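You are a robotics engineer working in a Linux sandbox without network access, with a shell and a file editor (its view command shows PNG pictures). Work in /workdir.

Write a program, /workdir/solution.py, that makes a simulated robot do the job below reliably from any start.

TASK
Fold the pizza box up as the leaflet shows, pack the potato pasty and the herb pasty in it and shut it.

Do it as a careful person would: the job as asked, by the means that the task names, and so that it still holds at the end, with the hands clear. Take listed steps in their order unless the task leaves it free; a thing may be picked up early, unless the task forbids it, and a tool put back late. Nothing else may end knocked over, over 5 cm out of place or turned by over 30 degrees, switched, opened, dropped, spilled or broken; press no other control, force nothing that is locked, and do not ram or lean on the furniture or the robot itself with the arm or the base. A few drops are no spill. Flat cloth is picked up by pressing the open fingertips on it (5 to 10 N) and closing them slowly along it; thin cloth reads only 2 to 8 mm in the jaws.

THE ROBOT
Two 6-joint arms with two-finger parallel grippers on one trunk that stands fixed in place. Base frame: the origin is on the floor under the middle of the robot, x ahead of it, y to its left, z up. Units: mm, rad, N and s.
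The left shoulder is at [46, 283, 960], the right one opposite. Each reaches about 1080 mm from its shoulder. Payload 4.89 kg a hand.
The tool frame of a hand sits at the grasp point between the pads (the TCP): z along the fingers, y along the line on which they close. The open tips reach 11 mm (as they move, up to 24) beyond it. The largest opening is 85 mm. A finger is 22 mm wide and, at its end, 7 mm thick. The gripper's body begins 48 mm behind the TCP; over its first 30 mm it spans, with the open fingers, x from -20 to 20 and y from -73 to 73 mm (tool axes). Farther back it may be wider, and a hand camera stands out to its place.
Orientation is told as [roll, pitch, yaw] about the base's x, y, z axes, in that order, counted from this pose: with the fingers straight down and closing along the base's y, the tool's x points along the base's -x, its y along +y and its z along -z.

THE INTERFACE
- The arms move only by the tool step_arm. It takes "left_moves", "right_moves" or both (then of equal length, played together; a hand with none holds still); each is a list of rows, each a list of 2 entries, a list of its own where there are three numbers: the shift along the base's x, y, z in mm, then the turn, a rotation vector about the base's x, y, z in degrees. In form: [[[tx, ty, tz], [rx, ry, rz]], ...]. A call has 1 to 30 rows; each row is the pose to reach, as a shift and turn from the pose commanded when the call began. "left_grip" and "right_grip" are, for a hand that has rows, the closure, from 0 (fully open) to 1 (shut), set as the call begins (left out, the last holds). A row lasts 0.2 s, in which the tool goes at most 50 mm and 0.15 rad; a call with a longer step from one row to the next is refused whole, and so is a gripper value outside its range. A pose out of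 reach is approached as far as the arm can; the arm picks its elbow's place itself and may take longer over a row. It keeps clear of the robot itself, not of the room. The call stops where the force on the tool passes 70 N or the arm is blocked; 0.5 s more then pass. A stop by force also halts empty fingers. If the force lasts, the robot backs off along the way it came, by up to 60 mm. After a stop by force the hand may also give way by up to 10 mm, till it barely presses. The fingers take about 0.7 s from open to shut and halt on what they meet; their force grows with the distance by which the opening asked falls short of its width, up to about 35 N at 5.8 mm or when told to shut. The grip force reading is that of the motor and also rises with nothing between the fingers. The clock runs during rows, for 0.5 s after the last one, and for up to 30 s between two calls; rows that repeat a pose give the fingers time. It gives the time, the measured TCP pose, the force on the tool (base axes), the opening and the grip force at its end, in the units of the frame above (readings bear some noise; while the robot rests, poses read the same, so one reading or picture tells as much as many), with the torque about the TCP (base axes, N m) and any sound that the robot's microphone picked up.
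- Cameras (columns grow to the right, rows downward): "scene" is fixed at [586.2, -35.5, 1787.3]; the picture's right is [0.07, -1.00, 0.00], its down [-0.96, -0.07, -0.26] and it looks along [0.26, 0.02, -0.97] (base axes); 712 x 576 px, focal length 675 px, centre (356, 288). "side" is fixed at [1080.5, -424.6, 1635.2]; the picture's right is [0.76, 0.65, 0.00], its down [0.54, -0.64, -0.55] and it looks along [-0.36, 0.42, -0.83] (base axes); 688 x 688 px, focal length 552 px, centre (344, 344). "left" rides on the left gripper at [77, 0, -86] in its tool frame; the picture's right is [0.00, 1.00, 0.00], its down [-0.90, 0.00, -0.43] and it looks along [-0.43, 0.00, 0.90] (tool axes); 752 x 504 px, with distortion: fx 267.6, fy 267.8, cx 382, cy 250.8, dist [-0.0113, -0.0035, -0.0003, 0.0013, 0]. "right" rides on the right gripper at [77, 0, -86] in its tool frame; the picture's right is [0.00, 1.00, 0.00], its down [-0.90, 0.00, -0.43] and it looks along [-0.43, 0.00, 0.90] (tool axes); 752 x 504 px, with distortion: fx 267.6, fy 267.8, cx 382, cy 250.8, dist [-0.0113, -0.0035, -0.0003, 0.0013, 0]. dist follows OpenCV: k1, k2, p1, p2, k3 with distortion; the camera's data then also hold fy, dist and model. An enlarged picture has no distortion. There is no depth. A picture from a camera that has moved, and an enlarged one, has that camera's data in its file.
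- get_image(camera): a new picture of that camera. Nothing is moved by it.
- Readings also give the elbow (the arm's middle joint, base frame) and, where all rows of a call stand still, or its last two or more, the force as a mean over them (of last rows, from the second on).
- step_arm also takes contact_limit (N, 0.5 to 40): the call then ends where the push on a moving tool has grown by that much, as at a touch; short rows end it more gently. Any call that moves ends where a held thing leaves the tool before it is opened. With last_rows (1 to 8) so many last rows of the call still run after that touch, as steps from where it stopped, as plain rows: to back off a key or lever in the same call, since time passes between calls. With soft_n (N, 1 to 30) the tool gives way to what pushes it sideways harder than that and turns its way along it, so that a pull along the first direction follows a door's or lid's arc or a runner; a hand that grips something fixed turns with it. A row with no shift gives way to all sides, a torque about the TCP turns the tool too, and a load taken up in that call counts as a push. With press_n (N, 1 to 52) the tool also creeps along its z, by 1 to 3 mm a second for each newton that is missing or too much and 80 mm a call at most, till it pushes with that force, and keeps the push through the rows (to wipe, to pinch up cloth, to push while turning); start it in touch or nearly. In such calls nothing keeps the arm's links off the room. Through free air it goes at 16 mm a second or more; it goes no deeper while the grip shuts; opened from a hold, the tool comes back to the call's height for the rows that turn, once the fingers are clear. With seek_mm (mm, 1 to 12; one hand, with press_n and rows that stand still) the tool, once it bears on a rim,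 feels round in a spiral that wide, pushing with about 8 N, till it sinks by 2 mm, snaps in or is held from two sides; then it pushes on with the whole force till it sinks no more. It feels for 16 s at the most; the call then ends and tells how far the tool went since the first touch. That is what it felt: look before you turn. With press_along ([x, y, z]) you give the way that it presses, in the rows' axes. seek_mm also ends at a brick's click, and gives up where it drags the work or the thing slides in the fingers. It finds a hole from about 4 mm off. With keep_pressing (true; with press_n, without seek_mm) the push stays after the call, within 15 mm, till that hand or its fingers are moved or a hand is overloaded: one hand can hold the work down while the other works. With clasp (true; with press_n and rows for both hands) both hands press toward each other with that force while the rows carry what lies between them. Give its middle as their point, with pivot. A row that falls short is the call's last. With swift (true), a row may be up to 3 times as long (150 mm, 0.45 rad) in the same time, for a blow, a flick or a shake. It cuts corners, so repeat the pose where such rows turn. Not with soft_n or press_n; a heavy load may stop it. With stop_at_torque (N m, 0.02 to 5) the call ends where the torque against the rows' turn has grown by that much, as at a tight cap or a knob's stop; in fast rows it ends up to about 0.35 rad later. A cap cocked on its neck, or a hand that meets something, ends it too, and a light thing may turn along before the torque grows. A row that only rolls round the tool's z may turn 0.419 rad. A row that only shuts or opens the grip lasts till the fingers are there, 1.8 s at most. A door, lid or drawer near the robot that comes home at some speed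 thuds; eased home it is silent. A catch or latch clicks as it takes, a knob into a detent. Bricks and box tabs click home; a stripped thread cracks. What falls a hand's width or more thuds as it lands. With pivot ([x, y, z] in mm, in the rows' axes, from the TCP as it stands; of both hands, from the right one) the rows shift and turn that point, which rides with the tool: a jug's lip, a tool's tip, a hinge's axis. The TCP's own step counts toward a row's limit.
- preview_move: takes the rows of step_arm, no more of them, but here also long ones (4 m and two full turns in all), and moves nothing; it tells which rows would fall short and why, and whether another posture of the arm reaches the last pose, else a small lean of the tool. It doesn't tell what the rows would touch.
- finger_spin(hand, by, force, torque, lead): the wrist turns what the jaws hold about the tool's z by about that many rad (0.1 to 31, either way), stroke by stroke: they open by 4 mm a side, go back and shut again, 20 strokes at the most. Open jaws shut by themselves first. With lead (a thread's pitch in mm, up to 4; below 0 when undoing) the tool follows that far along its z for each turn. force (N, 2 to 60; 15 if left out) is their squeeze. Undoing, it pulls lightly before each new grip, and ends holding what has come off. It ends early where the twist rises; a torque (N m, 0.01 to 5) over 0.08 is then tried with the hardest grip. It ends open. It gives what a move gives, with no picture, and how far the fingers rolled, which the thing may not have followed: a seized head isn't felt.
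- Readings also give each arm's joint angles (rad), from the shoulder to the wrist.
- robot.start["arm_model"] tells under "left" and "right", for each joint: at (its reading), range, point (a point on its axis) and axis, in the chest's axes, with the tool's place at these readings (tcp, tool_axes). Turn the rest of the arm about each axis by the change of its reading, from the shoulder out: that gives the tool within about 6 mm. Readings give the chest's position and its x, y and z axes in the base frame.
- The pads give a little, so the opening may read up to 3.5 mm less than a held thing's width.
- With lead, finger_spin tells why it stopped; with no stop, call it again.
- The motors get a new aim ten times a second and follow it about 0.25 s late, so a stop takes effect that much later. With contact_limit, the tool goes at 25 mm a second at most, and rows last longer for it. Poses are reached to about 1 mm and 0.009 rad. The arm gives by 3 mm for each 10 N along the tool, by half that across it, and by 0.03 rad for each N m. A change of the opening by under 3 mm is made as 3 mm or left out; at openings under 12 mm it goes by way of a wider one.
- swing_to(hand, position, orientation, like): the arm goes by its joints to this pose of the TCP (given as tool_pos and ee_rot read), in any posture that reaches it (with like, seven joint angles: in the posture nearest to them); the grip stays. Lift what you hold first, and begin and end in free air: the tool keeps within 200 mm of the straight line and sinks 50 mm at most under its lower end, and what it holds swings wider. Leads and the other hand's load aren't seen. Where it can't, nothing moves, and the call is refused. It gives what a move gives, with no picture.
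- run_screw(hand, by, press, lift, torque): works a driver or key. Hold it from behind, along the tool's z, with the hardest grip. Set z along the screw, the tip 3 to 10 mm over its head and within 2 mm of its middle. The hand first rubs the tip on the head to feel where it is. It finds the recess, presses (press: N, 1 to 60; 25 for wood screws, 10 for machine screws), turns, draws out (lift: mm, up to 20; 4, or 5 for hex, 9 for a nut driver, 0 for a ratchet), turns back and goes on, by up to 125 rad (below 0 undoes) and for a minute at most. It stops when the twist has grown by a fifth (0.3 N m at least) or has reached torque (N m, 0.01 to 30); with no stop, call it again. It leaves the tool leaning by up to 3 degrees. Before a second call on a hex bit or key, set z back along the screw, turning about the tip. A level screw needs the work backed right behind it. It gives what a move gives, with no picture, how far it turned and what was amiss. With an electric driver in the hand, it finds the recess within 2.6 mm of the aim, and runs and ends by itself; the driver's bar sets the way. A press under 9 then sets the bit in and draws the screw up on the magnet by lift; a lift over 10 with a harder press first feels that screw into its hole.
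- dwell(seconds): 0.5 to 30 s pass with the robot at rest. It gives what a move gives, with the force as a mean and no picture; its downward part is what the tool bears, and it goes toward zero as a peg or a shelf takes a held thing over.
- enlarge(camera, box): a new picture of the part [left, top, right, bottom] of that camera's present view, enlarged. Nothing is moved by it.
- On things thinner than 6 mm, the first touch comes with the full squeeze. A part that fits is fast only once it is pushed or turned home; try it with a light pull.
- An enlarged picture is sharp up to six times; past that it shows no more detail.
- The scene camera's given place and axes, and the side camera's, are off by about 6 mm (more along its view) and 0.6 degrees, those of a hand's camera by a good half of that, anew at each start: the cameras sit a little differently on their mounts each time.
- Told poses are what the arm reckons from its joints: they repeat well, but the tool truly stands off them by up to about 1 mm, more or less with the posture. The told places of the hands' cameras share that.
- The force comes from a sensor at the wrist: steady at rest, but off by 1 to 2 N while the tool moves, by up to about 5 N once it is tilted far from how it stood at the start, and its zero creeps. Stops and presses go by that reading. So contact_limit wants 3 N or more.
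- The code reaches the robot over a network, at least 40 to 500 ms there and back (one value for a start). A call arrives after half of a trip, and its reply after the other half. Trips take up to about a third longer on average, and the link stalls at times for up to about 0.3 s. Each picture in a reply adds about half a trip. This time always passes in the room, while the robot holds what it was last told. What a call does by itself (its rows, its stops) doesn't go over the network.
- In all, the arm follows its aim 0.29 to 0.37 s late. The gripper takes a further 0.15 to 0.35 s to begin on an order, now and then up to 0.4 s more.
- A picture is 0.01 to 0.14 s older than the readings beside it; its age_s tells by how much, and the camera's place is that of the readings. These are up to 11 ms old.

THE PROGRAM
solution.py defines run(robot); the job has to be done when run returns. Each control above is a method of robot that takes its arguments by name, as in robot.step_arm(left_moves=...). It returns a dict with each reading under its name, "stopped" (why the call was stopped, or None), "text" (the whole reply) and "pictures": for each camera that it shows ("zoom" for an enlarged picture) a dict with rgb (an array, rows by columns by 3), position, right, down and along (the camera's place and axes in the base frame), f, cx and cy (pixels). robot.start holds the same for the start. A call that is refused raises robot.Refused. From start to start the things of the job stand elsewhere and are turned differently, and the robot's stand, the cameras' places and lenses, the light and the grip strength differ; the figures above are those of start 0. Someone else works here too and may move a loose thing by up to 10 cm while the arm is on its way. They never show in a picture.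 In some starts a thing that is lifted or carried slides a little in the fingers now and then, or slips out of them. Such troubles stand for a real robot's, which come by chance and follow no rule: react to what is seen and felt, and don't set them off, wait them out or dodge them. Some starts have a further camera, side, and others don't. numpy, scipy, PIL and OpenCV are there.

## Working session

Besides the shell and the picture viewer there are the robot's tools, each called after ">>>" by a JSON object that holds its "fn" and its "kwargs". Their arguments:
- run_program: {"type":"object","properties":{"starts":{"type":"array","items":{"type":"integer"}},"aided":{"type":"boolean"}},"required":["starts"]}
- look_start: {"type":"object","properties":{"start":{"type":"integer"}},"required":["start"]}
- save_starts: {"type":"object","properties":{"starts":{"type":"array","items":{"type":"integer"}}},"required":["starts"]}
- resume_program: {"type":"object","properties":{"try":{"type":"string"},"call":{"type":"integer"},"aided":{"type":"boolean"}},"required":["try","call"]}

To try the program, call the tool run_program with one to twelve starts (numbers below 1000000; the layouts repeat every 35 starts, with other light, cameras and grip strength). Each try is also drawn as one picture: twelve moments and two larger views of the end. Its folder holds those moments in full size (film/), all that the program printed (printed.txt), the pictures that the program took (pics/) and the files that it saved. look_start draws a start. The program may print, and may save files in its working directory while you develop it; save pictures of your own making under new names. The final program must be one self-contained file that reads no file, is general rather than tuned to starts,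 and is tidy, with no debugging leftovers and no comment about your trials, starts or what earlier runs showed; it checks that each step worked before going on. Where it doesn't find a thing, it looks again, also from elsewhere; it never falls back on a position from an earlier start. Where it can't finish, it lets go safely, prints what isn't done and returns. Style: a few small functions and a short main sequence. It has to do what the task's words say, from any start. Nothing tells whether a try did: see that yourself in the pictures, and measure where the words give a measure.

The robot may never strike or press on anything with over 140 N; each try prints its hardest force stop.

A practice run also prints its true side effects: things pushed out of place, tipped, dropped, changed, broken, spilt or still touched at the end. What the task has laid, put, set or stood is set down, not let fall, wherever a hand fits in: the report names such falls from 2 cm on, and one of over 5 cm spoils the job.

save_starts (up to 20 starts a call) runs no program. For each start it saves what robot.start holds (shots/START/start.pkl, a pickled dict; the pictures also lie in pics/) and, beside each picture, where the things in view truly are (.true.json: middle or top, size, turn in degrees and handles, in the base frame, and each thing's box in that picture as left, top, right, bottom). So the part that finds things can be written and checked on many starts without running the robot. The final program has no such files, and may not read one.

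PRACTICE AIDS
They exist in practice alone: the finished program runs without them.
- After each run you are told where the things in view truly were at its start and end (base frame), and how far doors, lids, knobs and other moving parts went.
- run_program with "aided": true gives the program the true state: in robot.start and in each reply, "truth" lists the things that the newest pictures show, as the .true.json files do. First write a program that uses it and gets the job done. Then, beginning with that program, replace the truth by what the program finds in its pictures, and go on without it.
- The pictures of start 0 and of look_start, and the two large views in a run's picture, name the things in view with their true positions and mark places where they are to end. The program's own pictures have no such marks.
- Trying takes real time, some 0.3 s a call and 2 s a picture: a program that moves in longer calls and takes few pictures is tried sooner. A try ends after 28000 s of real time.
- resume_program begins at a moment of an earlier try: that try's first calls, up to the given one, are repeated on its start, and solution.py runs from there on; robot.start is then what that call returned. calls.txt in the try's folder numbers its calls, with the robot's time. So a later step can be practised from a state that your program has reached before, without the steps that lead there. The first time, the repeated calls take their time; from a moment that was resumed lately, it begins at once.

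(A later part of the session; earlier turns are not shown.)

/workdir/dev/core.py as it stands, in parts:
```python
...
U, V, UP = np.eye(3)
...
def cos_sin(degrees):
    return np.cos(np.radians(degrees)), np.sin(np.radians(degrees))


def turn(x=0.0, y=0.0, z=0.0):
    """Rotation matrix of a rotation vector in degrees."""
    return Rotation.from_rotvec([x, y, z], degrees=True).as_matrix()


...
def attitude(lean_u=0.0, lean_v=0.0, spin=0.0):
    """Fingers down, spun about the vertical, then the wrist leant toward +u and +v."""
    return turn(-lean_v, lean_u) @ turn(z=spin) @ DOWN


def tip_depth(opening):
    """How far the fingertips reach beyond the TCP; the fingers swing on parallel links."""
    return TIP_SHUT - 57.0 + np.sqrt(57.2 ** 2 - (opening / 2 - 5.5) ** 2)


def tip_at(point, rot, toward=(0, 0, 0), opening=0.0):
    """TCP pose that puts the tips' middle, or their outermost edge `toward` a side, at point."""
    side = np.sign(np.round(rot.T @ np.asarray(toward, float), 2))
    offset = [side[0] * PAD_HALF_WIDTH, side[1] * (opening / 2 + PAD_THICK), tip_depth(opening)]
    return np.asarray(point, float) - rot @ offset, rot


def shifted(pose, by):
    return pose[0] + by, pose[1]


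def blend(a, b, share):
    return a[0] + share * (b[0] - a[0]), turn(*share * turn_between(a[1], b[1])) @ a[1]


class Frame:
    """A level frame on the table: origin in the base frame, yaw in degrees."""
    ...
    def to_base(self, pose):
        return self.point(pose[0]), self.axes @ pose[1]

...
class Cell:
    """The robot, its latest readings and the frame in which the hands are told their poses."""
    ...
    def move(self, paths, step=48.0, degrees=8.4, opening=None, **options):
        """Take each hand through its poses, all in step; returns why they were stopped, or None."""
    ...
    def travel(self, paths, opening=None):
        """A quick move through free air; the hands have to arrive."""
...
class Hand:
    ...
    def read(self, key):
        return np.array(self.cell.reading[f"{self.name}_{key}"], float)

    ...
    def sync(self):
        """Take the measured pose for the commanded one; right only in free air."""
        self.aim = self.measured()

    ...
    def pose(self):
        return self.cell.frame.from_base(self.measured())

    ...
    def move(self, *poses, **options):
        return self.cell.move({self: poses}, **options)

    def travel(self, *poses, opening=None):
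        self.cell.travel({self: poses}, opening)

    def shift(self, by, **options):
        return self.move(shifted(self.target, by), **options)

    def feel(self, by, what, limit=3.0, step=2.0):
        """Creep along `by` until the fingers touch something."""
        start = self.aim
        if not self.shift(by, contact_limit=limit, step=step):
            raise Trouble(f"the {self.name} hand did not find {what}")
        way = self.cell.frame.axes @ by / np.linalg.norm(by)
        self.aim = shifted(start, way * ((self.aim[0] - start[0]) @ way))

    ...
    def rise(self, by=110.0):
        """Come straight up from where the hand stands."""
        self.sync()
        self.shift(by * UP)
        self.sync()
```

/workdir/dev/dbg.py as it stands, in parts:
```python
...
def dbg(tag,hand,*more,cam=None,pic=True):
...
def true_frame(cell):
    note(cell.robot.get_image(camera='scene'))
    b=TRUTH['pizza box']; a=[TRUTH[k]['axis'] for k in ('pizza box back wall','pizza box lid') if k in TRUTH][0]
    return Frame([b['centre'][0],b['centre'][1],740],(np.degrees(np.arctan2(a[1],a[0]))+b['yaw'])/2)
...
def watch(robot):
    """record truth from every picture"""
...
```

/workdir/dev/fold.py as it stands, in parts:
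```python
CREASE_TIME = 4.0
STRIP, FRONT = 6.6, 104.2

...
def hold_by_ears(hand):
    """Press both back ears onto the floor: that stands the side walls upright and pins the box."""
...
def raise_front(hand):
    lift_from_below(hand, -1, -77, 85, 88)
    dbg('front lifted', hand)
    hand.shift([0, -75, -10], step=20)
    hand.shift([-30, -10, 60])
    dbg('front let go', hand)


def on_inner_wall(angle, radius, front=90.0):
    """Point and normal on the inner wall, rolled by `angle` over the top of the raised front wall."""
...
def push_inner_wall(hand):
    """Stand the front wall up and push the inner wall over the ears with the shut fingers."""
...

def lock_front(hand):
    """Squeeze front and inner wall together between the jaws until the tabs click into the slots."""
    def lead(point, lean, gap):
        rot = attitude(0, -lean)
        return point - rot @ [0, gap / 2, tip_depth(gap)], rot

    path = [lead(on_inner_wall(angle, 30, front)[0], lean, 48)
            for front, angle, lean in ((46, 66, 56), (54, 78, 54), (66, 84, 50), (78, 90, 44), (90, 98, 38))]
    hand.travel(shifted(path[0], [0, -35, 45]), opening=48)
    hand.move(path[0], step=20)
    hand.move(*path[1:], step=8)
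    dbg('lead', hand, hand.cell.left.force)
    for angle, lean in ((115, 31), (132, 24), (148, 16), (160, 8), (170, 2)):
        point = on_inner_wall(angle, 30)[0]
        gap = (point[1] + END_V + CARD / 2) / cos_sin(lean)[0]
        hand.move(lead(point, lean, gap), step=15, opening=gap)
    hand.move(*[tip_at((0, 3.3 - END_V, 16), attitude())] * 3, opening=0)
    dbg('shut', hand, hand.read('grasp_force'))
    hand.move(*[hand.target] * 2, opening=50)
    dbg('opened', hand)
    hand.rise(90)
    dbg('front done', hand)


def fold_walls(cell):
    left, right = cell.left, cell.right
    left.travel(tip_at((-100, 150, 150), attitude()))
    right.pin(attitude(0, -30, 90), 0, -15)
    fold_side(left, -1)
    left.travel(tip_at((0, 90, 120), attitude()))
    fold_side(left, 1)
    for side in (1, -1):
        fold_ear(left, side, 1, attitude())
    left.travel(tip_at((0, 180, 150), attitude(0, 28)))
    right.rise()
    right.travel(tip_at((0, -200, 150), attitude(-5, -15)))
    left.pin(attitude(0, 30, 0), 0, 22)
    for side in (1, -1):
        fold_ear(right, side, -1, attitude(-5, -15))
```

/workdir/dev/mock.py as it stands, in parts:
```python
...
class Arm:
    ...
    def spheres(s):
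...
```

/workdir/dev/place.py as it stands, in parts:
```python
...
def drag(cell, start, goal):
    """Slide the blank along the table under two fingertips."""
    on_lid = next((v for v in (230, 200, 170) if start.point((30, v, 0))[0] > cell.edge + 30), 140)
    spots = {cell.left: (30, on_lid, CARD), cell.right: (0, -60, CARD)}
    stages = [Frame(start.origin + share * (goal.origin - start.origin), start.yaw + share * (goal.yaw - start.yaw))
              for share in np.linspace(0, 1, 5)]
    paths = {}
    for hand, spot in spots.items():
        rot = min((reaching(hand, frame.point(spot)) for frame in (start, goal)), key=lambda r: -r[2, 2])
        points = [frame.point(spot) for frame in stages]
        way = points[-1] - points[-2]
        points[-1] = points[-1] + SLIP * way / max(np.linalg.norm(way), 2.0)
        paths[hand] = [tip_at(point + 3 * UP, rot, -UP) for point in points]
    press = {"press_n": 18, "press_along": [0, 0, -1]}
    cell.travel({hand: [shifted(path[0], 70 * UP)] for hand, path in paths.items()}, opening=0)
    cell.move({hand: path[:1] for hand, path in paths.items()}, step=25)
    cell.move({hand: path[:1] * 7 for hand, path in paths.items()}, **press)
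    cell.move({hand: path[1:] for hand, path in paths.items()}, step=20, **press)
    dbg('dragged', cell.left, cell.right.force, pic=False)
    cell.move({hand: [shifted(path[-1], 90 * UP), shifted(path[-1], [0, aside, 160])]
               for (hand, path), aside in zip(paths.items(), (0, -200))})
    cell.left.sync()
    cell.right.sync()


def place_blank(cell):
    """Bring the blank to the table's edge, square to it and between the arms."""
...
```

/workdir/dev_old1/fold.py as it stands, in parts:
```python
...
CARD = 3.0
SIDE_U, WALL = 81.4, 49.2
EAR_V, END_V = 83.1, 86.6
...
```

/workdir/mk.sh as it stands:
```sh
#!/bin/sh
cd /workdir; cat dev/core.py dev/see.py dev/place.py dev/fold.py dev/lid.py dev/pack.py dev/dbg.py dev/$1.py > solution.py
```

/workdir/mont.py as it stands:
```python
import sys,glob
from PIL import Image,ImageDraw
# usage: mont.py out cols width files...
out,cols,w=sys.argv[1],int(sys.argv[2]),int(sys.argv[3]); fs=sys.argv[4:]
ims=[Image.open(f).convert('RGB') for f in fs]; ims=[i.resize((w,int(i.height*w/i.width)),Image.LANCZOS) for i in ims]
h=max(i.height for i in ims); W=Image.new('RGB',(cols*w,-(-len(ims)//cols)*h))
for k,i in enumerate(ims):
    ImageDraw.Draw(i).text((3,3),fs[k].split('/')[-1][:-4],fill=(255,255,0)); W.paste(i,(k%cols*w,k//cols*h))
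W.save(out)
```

View /workdir/start0/pics/000_scene.png

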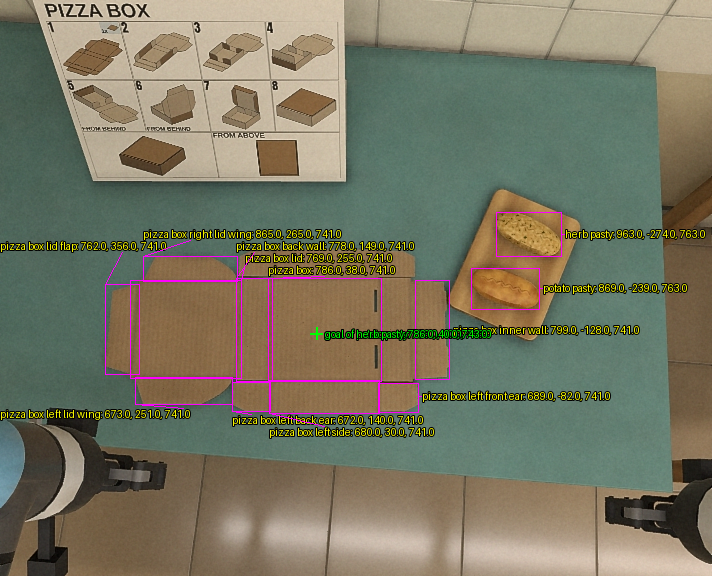

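```bash
cd /workdir; cat runs/022_start0/printed.txt | cut -c1-220 | tail -14; echo; cat runs/021_start0/printed.txt | cut -c1-220 | tail -16; cat runs/023_start0/calls.txt | tail -55 | cut -c1-150; cat dev/mock.py
```

```text
222s down: e=[-0.1 -0.9  1.9] F=[ 0.4 -1.2  4.9] w=9.2 box [-2  0  1] 1 Ls=92 Rs=92 Lfe=90 Rfe=90 Lbe=90 Rbe=88 F=90 T=61 I=119 34.6
223s down: e=[-0.1 -0.9  5.3] F=[-2.7 -2.3 12.1] w=9.2 box [-2  0  1] 1 Ls=92 Rs=92 Lfe=90 Rfe=90 Lbe=90 Rbe=88 F=90 T=61 I=119 35.1
224s down: e=[-0.1 -0.9  8.8] F=[-4.8 -3.3 17.2] w=9.2 box [-2  0  1] 1 Ls=92 Rs=92 Lfe=90 Rfe=90 Lbe=90 Rbe=88 F=90 T=61 I=119 34.7
226s down: e=[-0.1 -0.9 12.2] F=[-7.1 -5.2 27.6] w=9.2 box [-2  0  1] 1 Ls=92 Rs=92 Lfe=90 Rfe=90 Lbe=90 Rbe=88 F=90 T=61 I=119 34.6
rasp_force: 34.6
right_joint angles: [0.546, 0.866, 0.0, 1.269, 2.133, 1.573, 0.534]
right_elbow: [333.0, -246.1, 1235.1]
right joints allow a turn about the tool's z of: [2.443, -3.491]
chest position: [-0.7, -0.2, 960.0]
chest axes: [[1.0, 0.0, 0.0008], [0.0, 1.0, 0.0002], [-0.0008, -0.0002, 1.0]] ['stopped', 'text', 't', 'left_tool_pos', 'left_ee_rot', 'left_wrist_force', 'left_still pressing with', 'left_wrist_torque', 'left_gripper_wi
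228s opened: e=[-0.2 -0.7 12.7] F=[-0.3 -0.2  1.4] w=49.6 box [-2  0  1] 1 Ls=92 Rs=92 Lfe=90 Rfe=90 Lbe=90 Rbe=88 F=86 T=55 I=90
230s front done: e=[0. 0. 0.] F=[ 0.3 -0.7  0.4] w=49.6 box [-2 -1  1] 1 Ls=92 Rs=92 Lfe=90 Rfe=90 Lbe=90 Rbe=88 F=52 T=41 I=69
232s end: e=[ 0.1  0.1 -0.4] F=[ 0.3 -0.5 -0.2] w=49.6 box [-2 -1  2] 1 Ls=79 Rs=80 Lfe=90 Rfe=90 Lbe=90 Rbe=88 F=52 T=41 I=69
232s end: e=[0. 0. 0.] F=[-0.3  0.2 -0.6] w=58.0 box [-2 -1  2] 1 Ls=79 Rs=80 Lfe=90 Rfe=90 Lbe=90 Rbe=88 F=52 T=41 I=69

197s push: e=[-0.3  2.2  3.6] F=[1.6 3.5 6.1] w=0.0 box [-1  1  1] 0 Ls=92 Rs=92 Lfe=92 Rfe=92 Lbe=93 Rbe=91 F=90 T=73 I=74
205s pushed: e=[-0.8 -0.5 -0.3] F=[-0.  -0.4  0. ] w=0.0 box [-1  1  1] 0 Ls=92 Rs=92 Lfe=92 Rfe=92 Lbe=93 Rbe=90 F=51 T=42 I=42
211s lead 1: e=[-0.3 -0.2  0.2] F=[0.2 0.7 0.1] w=47.7 box [-1  1  1] 0 Ls=89 Rs=87 Lfe=92 Rfe=92 Lbe=92 Rbe=90 F=51 T=42 I=42 [ 0.6 -0.2  6.8]
213s lead 2: e=[-0.1 -0.2  0.5] F=[ 0.2  0.4 -0.3] w=47.7 box [-1  1  1] 0 Ls=88 Rs=88 Lfe=92 Rfe=92 Lbe=92 Rbe=90 F=62 T=46 I=44 [-0.2 -0.3  6.8]
214s lead 3: e=[-0.2 -0.6  0.6] F=[ 1.4 -0.5  0.3] w=47.7 box [-1  1  1] 0 Ls=88 Rs=88 Lfe=92 Rfe=92 Lbe=92 Rbe=90 F=72 T=50 I=47 [-0.2 -0.5  7.4]
216s lead 4: e=[-0.1 -1.   1. ] F=[ 1.3 -1.1  2.1] w=48.3 box [-1  1  1] 0 Ls=89 Rs=87 Lfe=92 Rfe=92 Lbe=92 Rbe=90 F=81 T=54 I=52 [-0.5 -0.4  7.1]
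217s clamp 115: e=[-0.2  0.4  0.5] F=[-0.4  1.8  2.5] w=42.4 box [-1  4  1] 0 Ls=89 Rs=88 Lfe=90 Rfe=89 Lbe=95 Rbe=92 F=80 T=58 I=64 42 0.9
219s clamp 132: e=[0. 0. 0.] F=[0.9 2.6 1.8] w=35.3 box [-1  3  1] 0 Ls=89 Rs=89 Lfe=89 Rfe=89 Lbe=94 Rbe=92 F=83 T=55 I=79 34 2.2
221s clamp 148: e=[ 0.4 -0.1  0.4] F=[1.  2.4 1.5] w=26.5 box [0 0 1] 0 Ls=89 Rs=89 Lfe=89 Rfe=89 Lbe=92 Rbe=90 F=87 T=61 I=89 26 1.1
223s clamp 160: e=[ 0.2 -0.5 -0.4] F=[-0.1  0.5  0.6] w=19.5 box [-1  1  2] 0 Ls=90 Rs=89 Lfe=90 Rfe=90 Lbe=92 Rbe=90 F=88 T=66 I=95 20 2.7
224s clamp 170: e=[ 0.2 -1.3 -0.3] F=[ 0.7 -2.3  1.4] w=13.7 box [ 0 -1  1] 0 Ls=90 Rs=89 Lfe=90 Rfe=90 Lbe=92 Rbe=89 F=89 T=69 I=103 15 4.4
226s shut: e=[0.3 0.1 2. ] F=[ 0.4 -1.1  3.9] w=9.7 box [0 0 1] 0 Ls=90 Rs=89 Lfe=90 Rfe=90 Lbe=92 Rbe=90 F=90 T=70 I=110 26.2
228s opened: e=[ 0.1 -0.2  0.4] F=[0.  1.  2.3] w=29.6 box [0 0 1] 0 Ls=90 Rs=89 Lfe=90 Rfe=90 Lbe=92 Rbe=90 F=88 T=66 I=97
230s front done: e=[0. 0. 0.] F=[ 0.7 -1.8  0.2] w=30.0 box [ -1 -25  34] 1 tilt22 Ls=84 Rs=84 Lfe=90 Rfe=89 Lbe=72 Rbe=69 F=78 T=42 I=67 B=22
232s end: e=[0.  0.2 0. ] F=[ 0.5 -0.5  0.3] w=29.2 box [-2 -9  1] 1 Ls=79 Rs=80 Lfe=89 Rfe=90 Lbe=75 Rbe=72 F=51 T=39 I=61 B=3
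232s end: e=[0. 0. 0.] F=[0.  0.2 0.1] w=57.1 box [-2 -9  1] 1 Ls=79 Rs=80 Lfe=89 Rfe=90 Lbe=75 Rbe=72 F=51 T=39 I=61 B=3
80 152.8 s get_image
81 155.0 s step_arm
82 155.1 s get_image
83 156.5 s step_arm
84 160.7 s step_arm
85 165.3 s dwell
86 165.4 s get_image
87 167.6 s step_arm
88 169.2 s step_arm
89 170.4 s step_arm
90 171.7 s step_arm
91 175.7 s step_arm
92 175.8 s get_image
93 177.3 s step_arm
94 178.5 s step_arm
95 178.6 s get_image
96 180.0 s step_arm
97 181.9 s step_arm
98 183.5 s step_arm
99 183.6 s get_image
100 184.8 s step_arm
101 184.9 s get_image
102 186.9 s step_arm
103 187.0 s get_image
104 190.2 s step_arm
105 191.3 s step_arm
106 193.6 s step_arm
107 193.7 s get_image
108 196.1 s step_arm
109 196.2 s get_image
110 198.8 s step_arm
111 198.9 s get_image
112 202.5 s step_arm
113 202.6 s get_image
114 207.2 s dwell
115 210.4 s step_arm
116 210.5 s get_image
117 212.8 s step_arm
118 214.1 s step_arm
119 216.8 s step_arm
120 216.9 s get_image
121 218.4 s step_arm
122 220.0 s step_arm
123 221.9 s step_arm
124 223.5 s step_arm
125 225.1 s step_arm
126 227.1 s step_arm
127 227.1 s get_image
128 229.4 s step_arm
129 229.5 s get_image
130 230.7 s step_arm
131 230.8 s get_image
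132 232.8 s step_arm
133 232.9 s get_image
134 233.0 s get_image
"""kinematic mock: python3 dev/mock.py x0 y0 [x0 y0 ...]; calls solution.mock_run(robot, frame)"""
import sys,pickle,numpy as np,traceback,importlib.util
from scipy.spatial.transform import Rotation as Rot
from scipy.spatial import cKDTree
import os; DEPTH=int(os.environ.get('D',2))
R0=np.diag([-1.,1,-1]); ST=pickle.load(open('/workdir/shots/0/start.pkl','rb'))
def rod(a,t):
    K=np.array([[0,-a[2],a[1]],[a[2],0,-a[0]],[-a[1],a[0],0]]); return np.eye(3)+np.sin(t)*K+(1-np.cos(t))*K@K
class Arm:
    def __init__(s,h):
        m=ST['arm_model'][h]; k=[0,1,3,4,5,6]
        s.q0=np.array(m['at'])[k]; s.P=np.array(m['point'])[k]+[0,0,960]; s.A=np.array(m['axis'])[k]; s.A/=np.linalg.norm(s.A,axis=1)[:,None]
        s.rng=np.array(m['range'])[k]; s.t=np.array(m['tcp'])+[0,0,960]; s.R=Rot.from_matrix(np.array(m['tool_axes']).T).as_matrix(); s.q=s.q0.copy(); s.w=85.
        s.p,s.Q,_,_=s.fk(s.q)
    def fk(s,q):
        R=np.eye(3); t=np.zeros(3); P=[];A=[]
        for i in range(6):
            P.append(R@s.P[i]+t); A.append(R@s.A[i]); r=rod(s.A[i],q[i]-s.q0[i]); t=t+R@(s.P[i]-r@s.P[i]); R=R@r
        return R@s.t+t,R@s.R,np.array(P),np.array(A)
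    def ik(s,p,Q):
        q=s.q.copy()
        for _ in range(40):
            t,R,P,A=s.fk(q); e=np.r_[(p-t)/300,Rot.from_matrix(Q@R.T).as_rotvec()]
            if np.abs(e).max()<1e-4: break
            J=np.vstack([np.cross(A,t-P).T/300,A.T]); d=np.linalg.solve(J.T@J+1e-4*np.eye(6),J.T@e); q=np.clip(q+d*min(1,.3/np.abs(d).max()),s.rng[:,0],s.rng[:,1])
        s.q=q; s.p,s.Q=p,Q; return np.abs(e).max()*300
    def spheres(s):
        t,R,P,A=s.fk(s.q); h=s.w/2; d=24.2-57+np.sqrt(57.2**2-(h-5.5)**2); L=[]
        for g in(1,-1):
            for x in(-7,0,7):
                for z in(4,12): L.append((x,g*(h+3.7),d-z,4))
                for z in(24,34): L.append((x,g*(h+7),d-z,7))
            for k in(0,.5,1):
                for x in(-8,8): L.append((x,g*((h+24)*(1-k)+(55+h/6)*k),(d-52)*(1-k)+(-66-h/2)*k,9))
        L+=[(0,0,-68,20),(0,0,-105,38),(0,0,-140,40),(0,0,-180,42),(0,0,-215,45),(0,0,-255,48),(80,10,-97,20),(80,-10,-97,20),(55,0,-110,14)]
        L=np.array(L,float); S=[np.c_[L[:,:3]@R.T+t,L[:,3]]]
        w2=P[4]; w1=P[3]; ax=A[3]*np.sign(A[3]@(w1-w2))
        for a,b,r in((P[5],w2,45),(w2-A[4]*45,w2+A[4]*45,45),(w2,w1+ax*15,45),(w1,P[2]+ax*((w1-P[2])@ax),42)):
            S.append(np.array([[*(a+(b-a)*k),r] for k in np.linspace(0,1,int(np.linalg.norm(b-a)/25)+2)]))
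        return np.vstack(S)
class Robot:
    class Refused(Exception): pass
    def __init__(s): s.a={h:Arm(h) for h in('left','right')}; s.t=0; s.log={}; s.start=s.reply()
    def reply(s,stopped=None):
        r={'t':s.t,'stopped':stopped,'text':'','pictures':{},'arm_model':ST['arm_model'],'chest position':[0,0,960.],'chest axes':np.eye(3).tolist()}
        for h,a in s.a.items():
            r.update({h+'_tool_pos':a.p,h+'_ee_rot':Rot.from_matrix(a.Q@R0.T).as_euler('xyz'),h+"_wrist_force":np.random.randn(3)*30,h+'_gripper_width':a.w,h+'_grasp_force':0,h+'_joint angles':np.insert(a.q,2,0)})
        return r
    def dwell(s,seconds): s.t+=seconds; return s.reply()
    def get_image(s,camera): return s.reply()
    def step_arm(s,**k):
        st=[f for f in traceback.extract_stack() if f.filename.endswith('solution.py')]
        st=[f for f in st if f.name not in('move','travel','shift','feel','rise','pin','<module>')][:DEPTH]
        key=' '.join(str(f.lineno) for f in st)+' '+(st[-1].line or '')[:50]
        g=s.log.setdefault(key,dict(err=0,elbow=9,lim=9,gap=999,low=999,w2=9,t=0)); t0=s.t; stop=None
        hs=[h for h in s.a if h+'_moves' in k]; base={h:(s.a[h].p,s.a[h].Q) for h in hs}; n=len(k[hs[0]+'_moves']); assert n<=30
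        if 'contact_limit' in k: n=max(1,n//2); stop='stopped'
        for i in range(n):
            for h in hs:
                a=s.a[h]
                if h+'_grip' in k: a.w=85*(1-k[h+'_grip'])
                d,r=k[h+'_moves'][i]; p=base[h][0]+d; Q=Rot.from_rotvec(r,degrees=True).as_matrix()@base[h][1]; f=3 if k.get('swift') else 1
                assert np.linalg.norm(p-a.p)<=50*f and Rot.from_matrix(Q@a.Q.T).magnitude()<=.15*f
                g['err']=max(g['err'],a.ik(p,Q)); g['elbow']=min(g['elbow'],a.q[2]); g['w2']=min(g['w2'],abs(np.sin(a.q[4])))
                g['lim']=min(g['lim'],np.minimum(a.q-a.rng[:,0],a.rng[:,1]-a.q)[[0,1,3,4,5]].min())
            A,B=s.a['left'].spheres(),s.a['right'].spheres()
            g['gap']=min(g['gap'],(np.linalg.norm(A[:,None,:3]-B[None,:,:3],axis=2)-A[:,None,3]-B[None,:,3]).min())
            for h in hs: S=(A if h=='left' else B)[24+12:]; g['low']=min(g['low'],(S[:,2]-S[:,3]).min()-740)
            s.t+=.2
        s.t+=.8; g['t']+=s.t-t0; return s.reply(stop)
if __name__=='__main__':
    sp=importlib.util.spec_from_file_location('solution','/workdir/solution.py'); S=importlib.util.module_from_spec(sp); sp.loader.exec_module(S)
    S.dbg=lambda *a,**k:None; S.check=lambda *a,**k:None
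    v=list(map(float,sys.argv[1:])); logs=[]
    for x,y in zip(v[::2],v[1::2]):
        r=Robot(); S.true_frame=lambda c:S.Frame([x,y,740],0); S.mock_run(r); logs.append(r.log)
    for k in logs[0]:
        print(f"{k[:60]:60}",' | '.join((f"ERR{g['err']:.0f} " if g['err']>.5 else '')+f"el{g['elbow']:.2f} lim{g['lim']:.1f} s{g['w2']:.1f} gap{g['gap']:.0f} low{g['low']:.0f}" for g in (l[k] for l in logs)),f"{logs[0][k]['t']:.0f}s")
```

```bash
cd /workdir; python3 - <<'E'
import json
d=json.load(open('shots/0/pics/000_scene.true.json'))
print(json.dumps(d)[:6000])
E
ls runs/023_start0/film; python3 mont.py /tmp/m.png 2 752 runs/023_start0/pics/158_right.png runs/023_start0/pics/160_right.png runs/023_start0/pics/162_right.png runs/023_start0/pics/165_left.png
```

```text
{"time_s": 0.0, "things": [{"name": "pizza box", "centre": [786.0, 38.0, 741.0], "size": [163.0, 173.0, 3.0], "yaw": 4.0, "tilt": 0, "foot_top_z": [740.0, 743.0], "box": [268, 278, 381, 381]}, {"name": "potato pasty", "centre": [869.0, -239.0, 763.0], "size": [109.0, 52.0, 22.0], "yaw": -105.0, "tilt": 0, "foot_top_z": [752.0, 773.0], "box": [471, 268, 539, 309]}, {"name": "pizza box inside", "top": [786.0, 40.0, 743.0], "size": [136.0, 136.0], "yaw": 4.0}, {"name": "herb pasty", "centre": [963.0, -274.0, 763.0], "size": [109.0, 52.0, 22.0], "yaw": -114.0, "tilt": 0, "foot_top_z": [752.0, 773.0], "box": [496, 212, 561, 256]}, {"name": "pizza box left lid wing", "centre": [673.0, 251.0, 741.0], "handles": [[659.0, 261.0, 741.0]], "moves": "turns", "axis": [-0.08, 1.0, 0.0], "pivot": [693.0, 249.0, 741.0], "now": 0.0, "shut_open": [90.0, 0.0], "box": [135, 377, 232, 404]}, {"name": "pizza box left back ear", "centre": [672.0, 140.0, 741.0], "handles": [[680.0, 162.0, 741.0]], "moves": "turns", "axis": [1.0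, 0.08, 0.0], "pivot": [673.0, 113.0, 741.0], "now": 0.0, "shut_open": [90.0, 0.0], "box": [232, 382, 270, 411]}, {"name": "pizza box lid", "centre": [769.0, 255.0, 741.0], "moves": "turns", "axis": [1.0, 0.08, 0.0], "pivot": [776.0, 173.0, 741.0], "now": 0.0, "shut_open": [90.0, 0.0], "box": [130, 280, 241, 378]}, {"name": "pizza box back wall", "centre": [778.0, 149.0, 741.0], "moves": "turns", "axis": [1.0, 0.08, 0.0], "pivot": [779.0, 124.0, 741.0], "now": -0.0, "shut_open": [90.0, 0.0], "box": [236, 278, 272, 381]}, {"name": "pizza box left side", "centre": [680.0, 30.0, 741.0], "moves": "turns", "axis": [-0.08, 1.0, 0.0], "pivot": [705.0, 32.0, 741.0], "now": 0.0, "shut_open": [90.0, 0.0], "box": [269, 380, 379, 413]}, {"name": "pizza box lid flap", "centre": [762.0, 356.0, 741.0], "handles": [[761.0, 369.0, 741.0]], "moves": "turns", "axis": [1.0, 0.08, 0.0], "pivot": [763.0, 336.0, 741.0], "now": 0.0, "shut_open": [90.0, 0.0], "box": [105, 284, 139, 374]}, {"name": "pizza box left front ear", "centre": [689.0, -82.0, 741.0], "handles": [[701.0, -104.0, 741.0]], "moves": "turns", "axis": [-1.0, -0.08, 0.0], "pivot": [686.0, -53.0, 741.0], "now": -0.0, "shut_open": [90.0, 0.0], "box": [378, 383, 418, 412]}, {"name": "pizza box inner wall", "centre": [799.0, -128.0, 741.0], "handles": [[800.0, -144.0, 741.0]], "moves": "turns", "axis": [-1.0, -0.08, 0.0], "pivot": [797.0, -104.0, 741.0], "now": 0.0, "shut_open": [90.0, 0.0], "box": [415, 280, 449, 379]}, {"name": "pizza box right lid wing", "centre": [865.0, 265.0, 741.0], "handles": [[878.0, 278.0, 741.0]], "moves": "turns", "axis": [0.08, -1.0, 0.0], "pivot": [846.0, 261.0, 741.0], "now": 0.0, "shut_open": [90.0, 0.0], "box": [143, 256, 237, 281]}]}
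00_165s.png
01_176s.png
02_176s.png
03_187s.png
04_187s.png
05_199s.png
06_199s.png
07_210s.png
08_210s.png
09_222s.png
10_222s.png
11_233s.png
```

View /tmp/m.png

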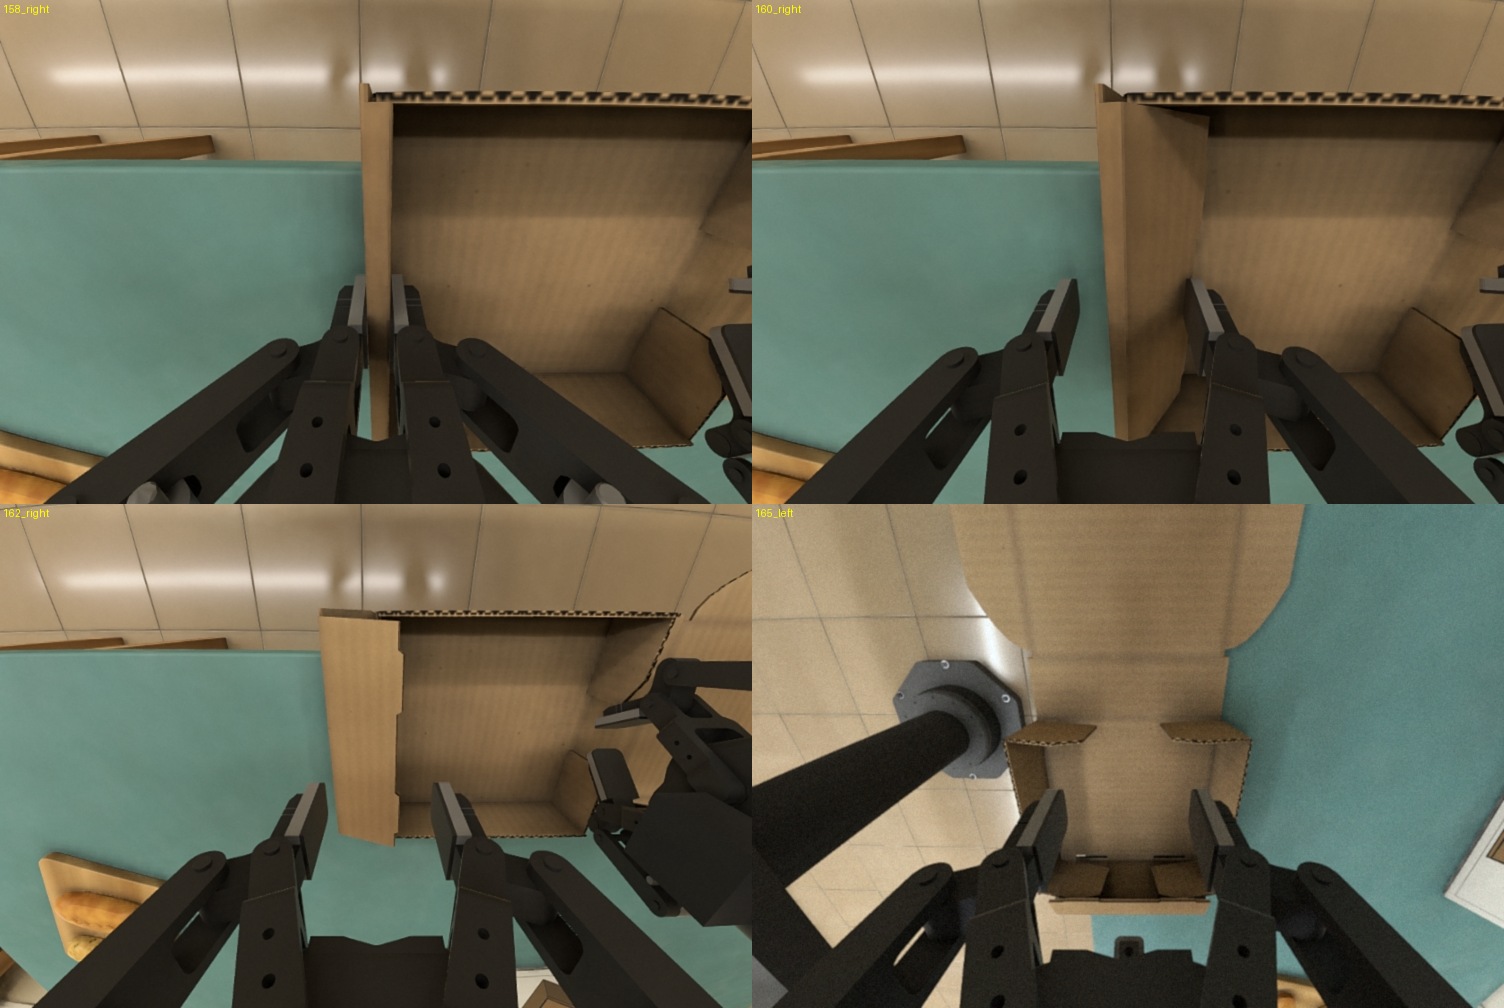

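```bash
cd /workdir; python3 - <<'E'
import json
for f in ['runs/023_start0/pics/158_right.json']:
    d=json.load(open(f)); print(d)
E
python3 - <<'E'
from PIL import Image
im=Image.open('/workdir/start0/pics/000_scene.png').crop((40,0,350,185)); im.resize((1550,925),Image.LANCZOS).save('/tmp/l.png')
E
ls /workdir/pics | head -30; ls /workdir/runs/002_start0/pics | head
```

```text
{'position': [558.0, 87.3, 869.9], 'right': [-0.0156, 0.9999, 0.0002], 'down': [0.9016, 0.014, 0.4322], 'along': [0.4322, 0.0069, -0.9017], 'f': 267.6, 'cx': 382.0, 'cy': 250.8, 'fy': 267.8, 'dist': [-0.0113, -0.0035, -0.0003, 0.0013, 0], 'model': 'radial', 'age_s': 0.099}
all.png
m.png
001_zoom.png
002_zoom.png
003_zoom.png
004_zoom.png
006_zoom.png
007_zoom.png
```

```bash
cd /workdir; python3 - <<'E'
import re
s=open('dev/fold.py').read()
a=s.index('def lock_front'); b=s.index('def fold_walls')
s=s[:a]+'''def clamp_front(hand):
    """Squeeze front and inner wall together between the jaws."""
    def lead(point, lean, gap):
        rot = attitude(0, -lean)
        return point + CLAMP_U * U - rot @ [0, gap / 2, tip_depth(gap)], rot

    path = [lead(on_inner_wall(angle, 30, front)[0], lean, 48)
            for front, angle, lean in ((46, 66, 56), (54, 78, 54), (66, 84, 50), (78, 90, 44), (90, 98, 38))]
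    hand.travel(shifted(path[0], [0, -35, 45]), opening=48)
    hand.move(path[0], step=20)
    hand.move(*path[1:], step=8)
    dbg('lead', hand, hand.cell.left.force)
    for angle, lean in ((115, 31), (132, 24), (148, 16), (160, 8), (170, 2)):
        point = on_inner_wall(angle, 30)[0]
        gap = (point[1] + END_V + CARD / 2) / cos_sin(lean)[0]
        hand.move(lead(point, lean, gap), step=15, opening=gap)
    hand.move(*[tip_at((CLAMP_U, 3.3 - END_V, 18), attitude())] * 3, opening=0)
    dbg('shut', hand, hand.read('grasp_force'))


def seat_tabs(left, right):
    """Press the top of the clamped wall down until the tabs click into the slots."""
    rot, spot = attitude(8, 22, -90), np.array([58, 3 - END_V, WALL + 6])
    left.rise(40)
    left.travel(tip_at(spot + [0, 40, 60], rot), opening=0)
    left.move(tip_at(spot + 8 * UP, rot))
    dbg('over', right, left.force)
    left.feel(-14 * UP, "the front wall's top", limit=4, step=3)
    dbg('touch', right, left.pose[0] - tip_at(spot, rot)[0])
    left.move(*[left.target] * 6, press_n=25, press_along=[0, 0, -1], keep_pressing=True)
    dbg('pressed', right, left.force)
    right.move(*[right.target] * 2, opening=13)
    dbg('eased', right, left.force)
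    right.move(*[right.target] * 2, opening=0)
    dbg('shut', right, left.force)
    right.move(*[right.target] * 2, opening=50)
    dbg('opened', right)
    right.rise(90)
    left.rise()
    dbg('front done', right)


'''+s[b:]
s=s.replace("STRIP, FRONT = 6.6, 104.2","STRIP, FRONT, CLAMP_U = 6.6, 104.2, -22.0")
open('dev/fold.py','w').write(s)
E
cat > dev/t5.py <<'E'
def go(cell):
    L,R=cell.left,cell.right
    hold_by_ears(L)
    push_inner_wall(R)
    clamp_front(R)
    seat_tabs(L,R)
    dbg('end',L)
def mock_run(robot):
    cell=Cell(robot); cell.frame=true_frame(cell); go(cell)
def main(robot):
    cell=Cell(watch(robot)); cell.frame=Frame([633.6,170.5,740],0.87); cell.edge=579.6
    raise_front(cell.right); cell.left.rise(); go(cell)
E
./mk.sh t5; D=3 python3 dev/mock.py 632 170 732 170 | tail -22
```

```text
690 685 564 hand.travel(shifted(up[0], 80 * UP), opening=0)  el1.55 lim1.4 s1.0 gap176 low187 | el1.22 lim1.2 s1.0 gap176 low187 2s
690 685 565 hand.move(up[0])                                 el1.58 lim1.3 s1.0 gap177 low107 | el1.25 lim1.1 s1.0 gap177 low107 1s
690 685 566 hand.move(*up[1:], step=15)                      el1.37 lim1.2 s1.0 gap83 low120 | el1.02 lim1.1 s1.0 gap83 low120 2s
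690 685 568 hand.move(*map(over, (10, 20, 26, 30, 33, 36, 39 el1.31 lim1.2 s1.0 gap57 low154 | el0.94 lim1.0 s1.0 gap57 low154 2s
690 685 570 hand.move(*map(over, range(45, 81, 4)))          el1.28 lim1.1 s1.0 gap48 low134 | el0.92 lim1.0 s1.0 gap48 low134 3s
690 685 572 hand.move(*map(over, range(86, 151, 8)), step=8) el1.27 lim1.1 s1.0 gap43 low101 | el0.90 lim0.9 s1.0 gap43 low101 3s
690 685 575 hand.move(*map(over, (120, 90, 60)), shifted(ove el1.27 lim1.1 s1.0 gap43 low112 | el0.90 lim0.9 s1.0 gap43 low112 3s
690 686 587 hand.travel(shifted(path[0], [0, -35, 45]), open el1.58 lim1.3 s0.6 gap119 low127 | el1.26 lim1.2 s0.6 gap119 low127 1s
690 686 588 hand.move(path[0], step=20)                      el1.84 lim1.2 s0.6 gap172 low82 | el1.54 lim1.0 s0.6 gap172 low82 1s
690 686 589 hand.move(*path[1:], step=8)                     el1.68 lim1.2 s0.6 gap111 low83 | el1.37 lim1.0 s0.6 gap111 low83 3s
690 686 594 hand.move(lead(point, lean, gap), step=15, openi el1.36 lim1.1 s0.9 gap74 low86 | el1.03 lim1.0 s0.9 gap74 low86 5s
690 686 595 hand.move(*[tip_at((CLAMP_U, 3.3 - END_V, 18), a el1.35 lim1.1 s1.0 gap72 low90 | el1.01 lim1.0 s1.0 gap72 low90 1s
690 687 602 left.rise(40)                                    el1.84 lim1.4 s1.0 gap75 low149 | el1.52 lim1.3 s1.0 gap75 low149 1s
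690 687 603 left.travel(tip_at(spot + [0, 40, 60], rot), ope el1.49 lim1.3 s0.9 gap25 low166 | el1.10 lim1.1 s0.9 gap25 low166 1s
690 687 604 left.move(tip_at(spot + 8 * UP, rot))            el1.49 lim1.3 s0.9 gap0 low123 | el1.10 lim1.0 s0.9 gap0 low123 1s
690 687 606 left.feel(-14 * UP, "the front wall's top", limi el1.49 lim1.2 s0.9 gap-0 low118 | el1.10 lim1.0 s0.9 gap-0 low118 1s
690 687 608 left.move(*[left.target] * 6, press_n=25, press_ el1.49 lim1.2 s0.9 gap-0 low118 | el1.10 lim1.0 s0.9 gap-0 low118 2s
690 687 610 right.move(*[right.target] * 2, opening=13)      el1.35 lim1.1 s1.0 gap-0 low90 | el1.01 lim1.0 s1.0 gap-0 low90 1s
690 687 612 right.move(*[right.target] * 2, opening=0)       el1.35 lim1.1 s1.0 gap-0 low90 | el1.01 lim1.0 s1.0 gap-0 low90 1s
690 687 614 right.move(*[right.target] * 2, opening=50)      el1.35 lim1.1 s1.0 gap-0 low90 | el1.01 lim1.0 s1.0 gap-0 low90 1s
690 687 616 right.rise(90)                                   el1.29 lim1.2 s1.0 gap14 low135 | el0.93 lim1.0 s1.0 gap14 low135 1s
690 687 617 left.rise()                                      el1.39 lim1.3 s0.9 gap-5 low154 | el0.99 lim1.1 s0.9 gap-5 low154 1s
```

```bash
cd /workdir; cat > /tmp/scan.py <<'E'
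import sys; sys.path.insert(0,'/workdir/dev'); sys.path.insert(0,'/workdir')
import numpy as np, mock as M, solution as S
def place(h,pose,w,x0,y0=170):
    a=M.Arm(h); a.w=w; f=S.Frame([x0,y0,740],0); p,Q=f.to_base(pose); P0=(a.p,a.Q)
    for k in np.linspace(0,1,12): e=a.ik(*S.blend(P0,(p,Q),k))
    return a,e
def gap(a,b):
    A,B=a.spheres(),b.spheres(); return (np.linalg.norm(A[:,None,:3]-B[None,:,:3],axis=2)-A[:,None,3]-B[None,:,3]).min()
if __name__=='__main__':
  for cu,rl in((-22,0),(-35,0),(-35,-15),(-22,-15),(-22,-25)):
    for lu,lv,sp in((8,22,-90),(20,15,-90),(25,10,-90),(15,35,-90),(0,40,-90),(0,25,-90),(10,30,0)):
        out=[]
        for x0 in(632,732):
            r,e1=place('right',S.tip_at((cu,-83,18),S.attitude(rl)),10,x0); l,e2=place('left',S.tip_at((60,-83,54),S.attitude(lu,lv,sp)),0,x0)
            out.append(f"gap{gap(l,r):.0f} err{max(e1,e2):.0f} el{l.q[2]:.2f}")
        print(cu,rl,(lu,lv,sp),out)
E
python3 /tmp/scan.py
```

```text
-22 0 (8, 22, -90) ['gap2 err0 el1.49', 'gap2 err0 el1.10']
-22 0 (20, 15, -90) ['gap14 err0 el1.22', 'gap12 err0 el0.71']
-22 0 (25, 10, -90) ['gap15 err0 el1.07', 'gap13 err0 el0.44']
-22 0 (15, 35, -90) ['gap24 err0 el1.44', 'gap24 err0 el1.02']
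-22 0 (0, 40, -90) ['gap4 err0 el1.70', 'gap4 err0 el1.35']
-22 0 (0, 25, -90) ['gap-5 err0 el1.63', 'gap-5 err0 el1.28']
-22 0 (10, 30, 0) ['gap-4 err0 el1.50', 'gap-4 err0 el1.11']
-35 0 (8, 22, -90) ['gap13 err0 el1.49', 'gap13 err0 el1.10']
-35 0 (20, 15, -90) ['gap19 err0 el1.22', 'gap17 err0 el0.71']
-35 0 (25, 10, -90) ['gap23 err0 el1.07', 'gap21 err0 el0.44']
-35 0 (15, 35, -90) ['gap34 err0 el1.44', 'gap34 err0 el1.02']
-35 0 (0, 40, -90) ['gap16 err0 el1.70', 'gap16 err0 el1.35']
-35 0 (0, 25, -90) ['gap4 err0 el1.63', 'gap4 err0 el1.28']
-35 0 (10, 30, 0) ['gap2 err0 el1.50', 'gap2 err0 el1.11']
-35 -15 (8, 22, -90) ['gap44 err0 el1.49', 'gap42 err0 el1.10']
-35 -15 (20, 15, -90) ['gap63 err0 el1.22', 'gap63 err0 el0.71']
-35 -15 (25, 10, -90) ['gap71 err0 el1.07', 'gap71 err0 el0.44']
-35 -15 (15, 35, -90) ['gap62 err0 el1.44', 'gap62 err0 el1.02']
-35 -15 (0, 40, -90) ['gap39 err0 el1.70', 'gap39 err0 el1.35']
-35 -15 (0, 25, -90) ['gap33 err0 el1.63', 'gap33 err0 el1.28']
-35 -15 (10, 30, 0) ['gap32 err0 el1.50', 'gap32 err0 el1.11']
-22 -15 (8, 22, -90) ['gap32 err0 el1.49', 'gap32 err0 el1.10']
-22 -15 (20, 15, -90) ['gap50 err0 el1.22', 'gap50 err0 el0.71']
-22 -15 (25, 10, -90) ['gap58 err0 el1.07', 'gap58 err0 el0.44']
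-22 -15 (15, 35, -90) ['gap51 err0 el1.44', 'gap51 err0 el1.02']
-22 -15 (0, 40, -90) ['gap27 err0 el1.70', 'gap27 err0 el1.35']
-22 -15 (0, 25, -90) ['gap21 err0 el1.63', 'gap21 err0 el1.28']
-22 -15 (10, 30, 0) ['gap22 err0 el1.50', 'gap22 err0 el1.11']
-22 -25 (8, 22, -90) ['gap52 err0 el1.49', 'gap52 err0 el1.10']
-22 -25 (20, 15, -90) ['gap72 err0 el1.22', 'gap72 err0 el0.71']
-22 -25 (25, 10, -90) ['gap74 err0 el1.07', 'gap74 err0 el0.44']
-22 -25 (15, 35, -90) ['gap69 err0 el1.44', 'gap69 err0 el1.02']
-22 -25 (0, 40, -90) ['gap43 err0 el1.70', 'gap43 err0 el1.35']
-22 -25 (0, 25, -90) ['gap40 err0 el1.63', 'gap40 err0 el1.28']
-22 -25 (10, 30, 0) ['gap44 err0 el1.50', 'gap44 err0 el1.11']
```

```bash
cd /workdir; python3 - <<'E'
s=open('dev/fold.py').read()
s=s.replace("""        rot = attitude(0, -lean)
        return point + CLAMP_U * U - rot @ [0, gap / 2, tip_depth(gap)], rot""","""        rot = turn(lean) @ attitude(-15)
        return point + CLAMP_U * U - rot @ [0, gap / 2, tip_depth(gap) + 2], rot""")
s=s.replace("tip_at((CLAMP_U, 3.3 - END_V, 18), attitude())","tip_at((CLAMP_U, 3.3 - END_V, 19), attitude(-15))")
s=s.replace("CLAMP_U = 6.6, 104.2, -22.0","CLAMP_U = 6.6, 104.2, -12.0").replace("attitude(8, 22, -90), np.array([58,","attitude(16, 20, -90), np.array([56,")
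s=s.replace("""    right.rise(90)
    left.rise()
""","""    right.sync()
    right.shift([-25, 0, 90])
    left.rise(60)
""")
open('dev/fold.py','w').write(s)
E
./mk.sh t5; D=3 python3 dev/mock.py 632 170 732 170 | tail -15
```

```text
691 687 587 hand.travel(shifted(path[0], [0, -35, 45]), open el1.56 lim1.2 s0.7 gap109 low111 | el1.25 lim1.1 s0.7 gap109 low114 2s
691 687 588 hand.move(path[0], step=20)                      el1.93 lim1.1 s0.7 gap172 low59 | el1.65 lim1.0 s0.7 gap172 low63 1s
691 687 589 hand.move(*path[1:], step=8)                     el1.79 lim1.1 s0.7 gap112 low61 | el1.51 lim1.0 s0.7 gap112 low65 3s
691 687 594 hand.move(lead(point, lean, gap), step=15, openi el1.52 lim1.2 s0.9 gap77 low85 | el1.24 lim1.0 s0.9 gap77 low85 5s
691 687 595 hand.move(*[tip_at((CLAMP_U, 3.3 - END_V, 19), a el1.51 lim1.2 s1.0 gap77 low88 | el1.22 lim1.0 s1.0 gap77 low88 1s
691 688 602 left.rise(40)                                    el1.84 lim1.4 s1.0 gap79 low149 | el1.52 lim1.3 s1.0 gap78 low149 1s
691 688 603 left.travel(tip_at(spot + [0, 40, 60], rot), ope el1.34 lim1.3 s0.9 gap54 low165 | el0.90 lim1.0 s0.9 gap54 low165 1s
691 688 604 left.move(tip_at(spot + 8 * UP, rot))            el1.34 lim1.2 s0.9 gap33 low123 | el0.90 lim1.0 s0.9 gap33 low123 1s
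691 688 606 left.feel(-14 * UP, "the front wall's top", limi el1.34 lim1.2 s0.9 gap32 low117 | el0.90 lim1.0 s0.9 gap32 low117 1s
691 688 608 left.move(*[left.target] * 6, press_n=25, press_ el1.34 lim1.2 s0.9 gap32 low117 | el0.90 lim1.0 s0.9 gap32 low117 2s
691 688 610 right.move(*[right.target] * 2, opening=13)      el1.51 lim1.2 s1.0 gap32 low88 | el1.22 lim1.0 s1.0 gap32 low88 1s
691 688 612 right.move(*[right.target] * 2, opening=0)       el1.51 lim1.2 s1.0 gap32 low88 | el1.22 lim1.0 s1.0 gap32 low88 1s
691 688 614 right.move(*[right.target] * 2, opening=50)      el1.51 lim1.2 s1.0 gap32 low88 | el1.22 lim1.0 s1.0 gap32 low88 1s
691 688 617 right.shift([-25, 0, 90])                        el1.52 lim1.2 s1.0 gap47 low133 | el1.24 lim1.1 s1.0 gap45 low133 1s
691 688 618 left.rise(60)                                    el1.30 lim1.2 s0.9 gap53 low147 | el0.84 lim1.0 s0.9 gap51 low147 1s
```

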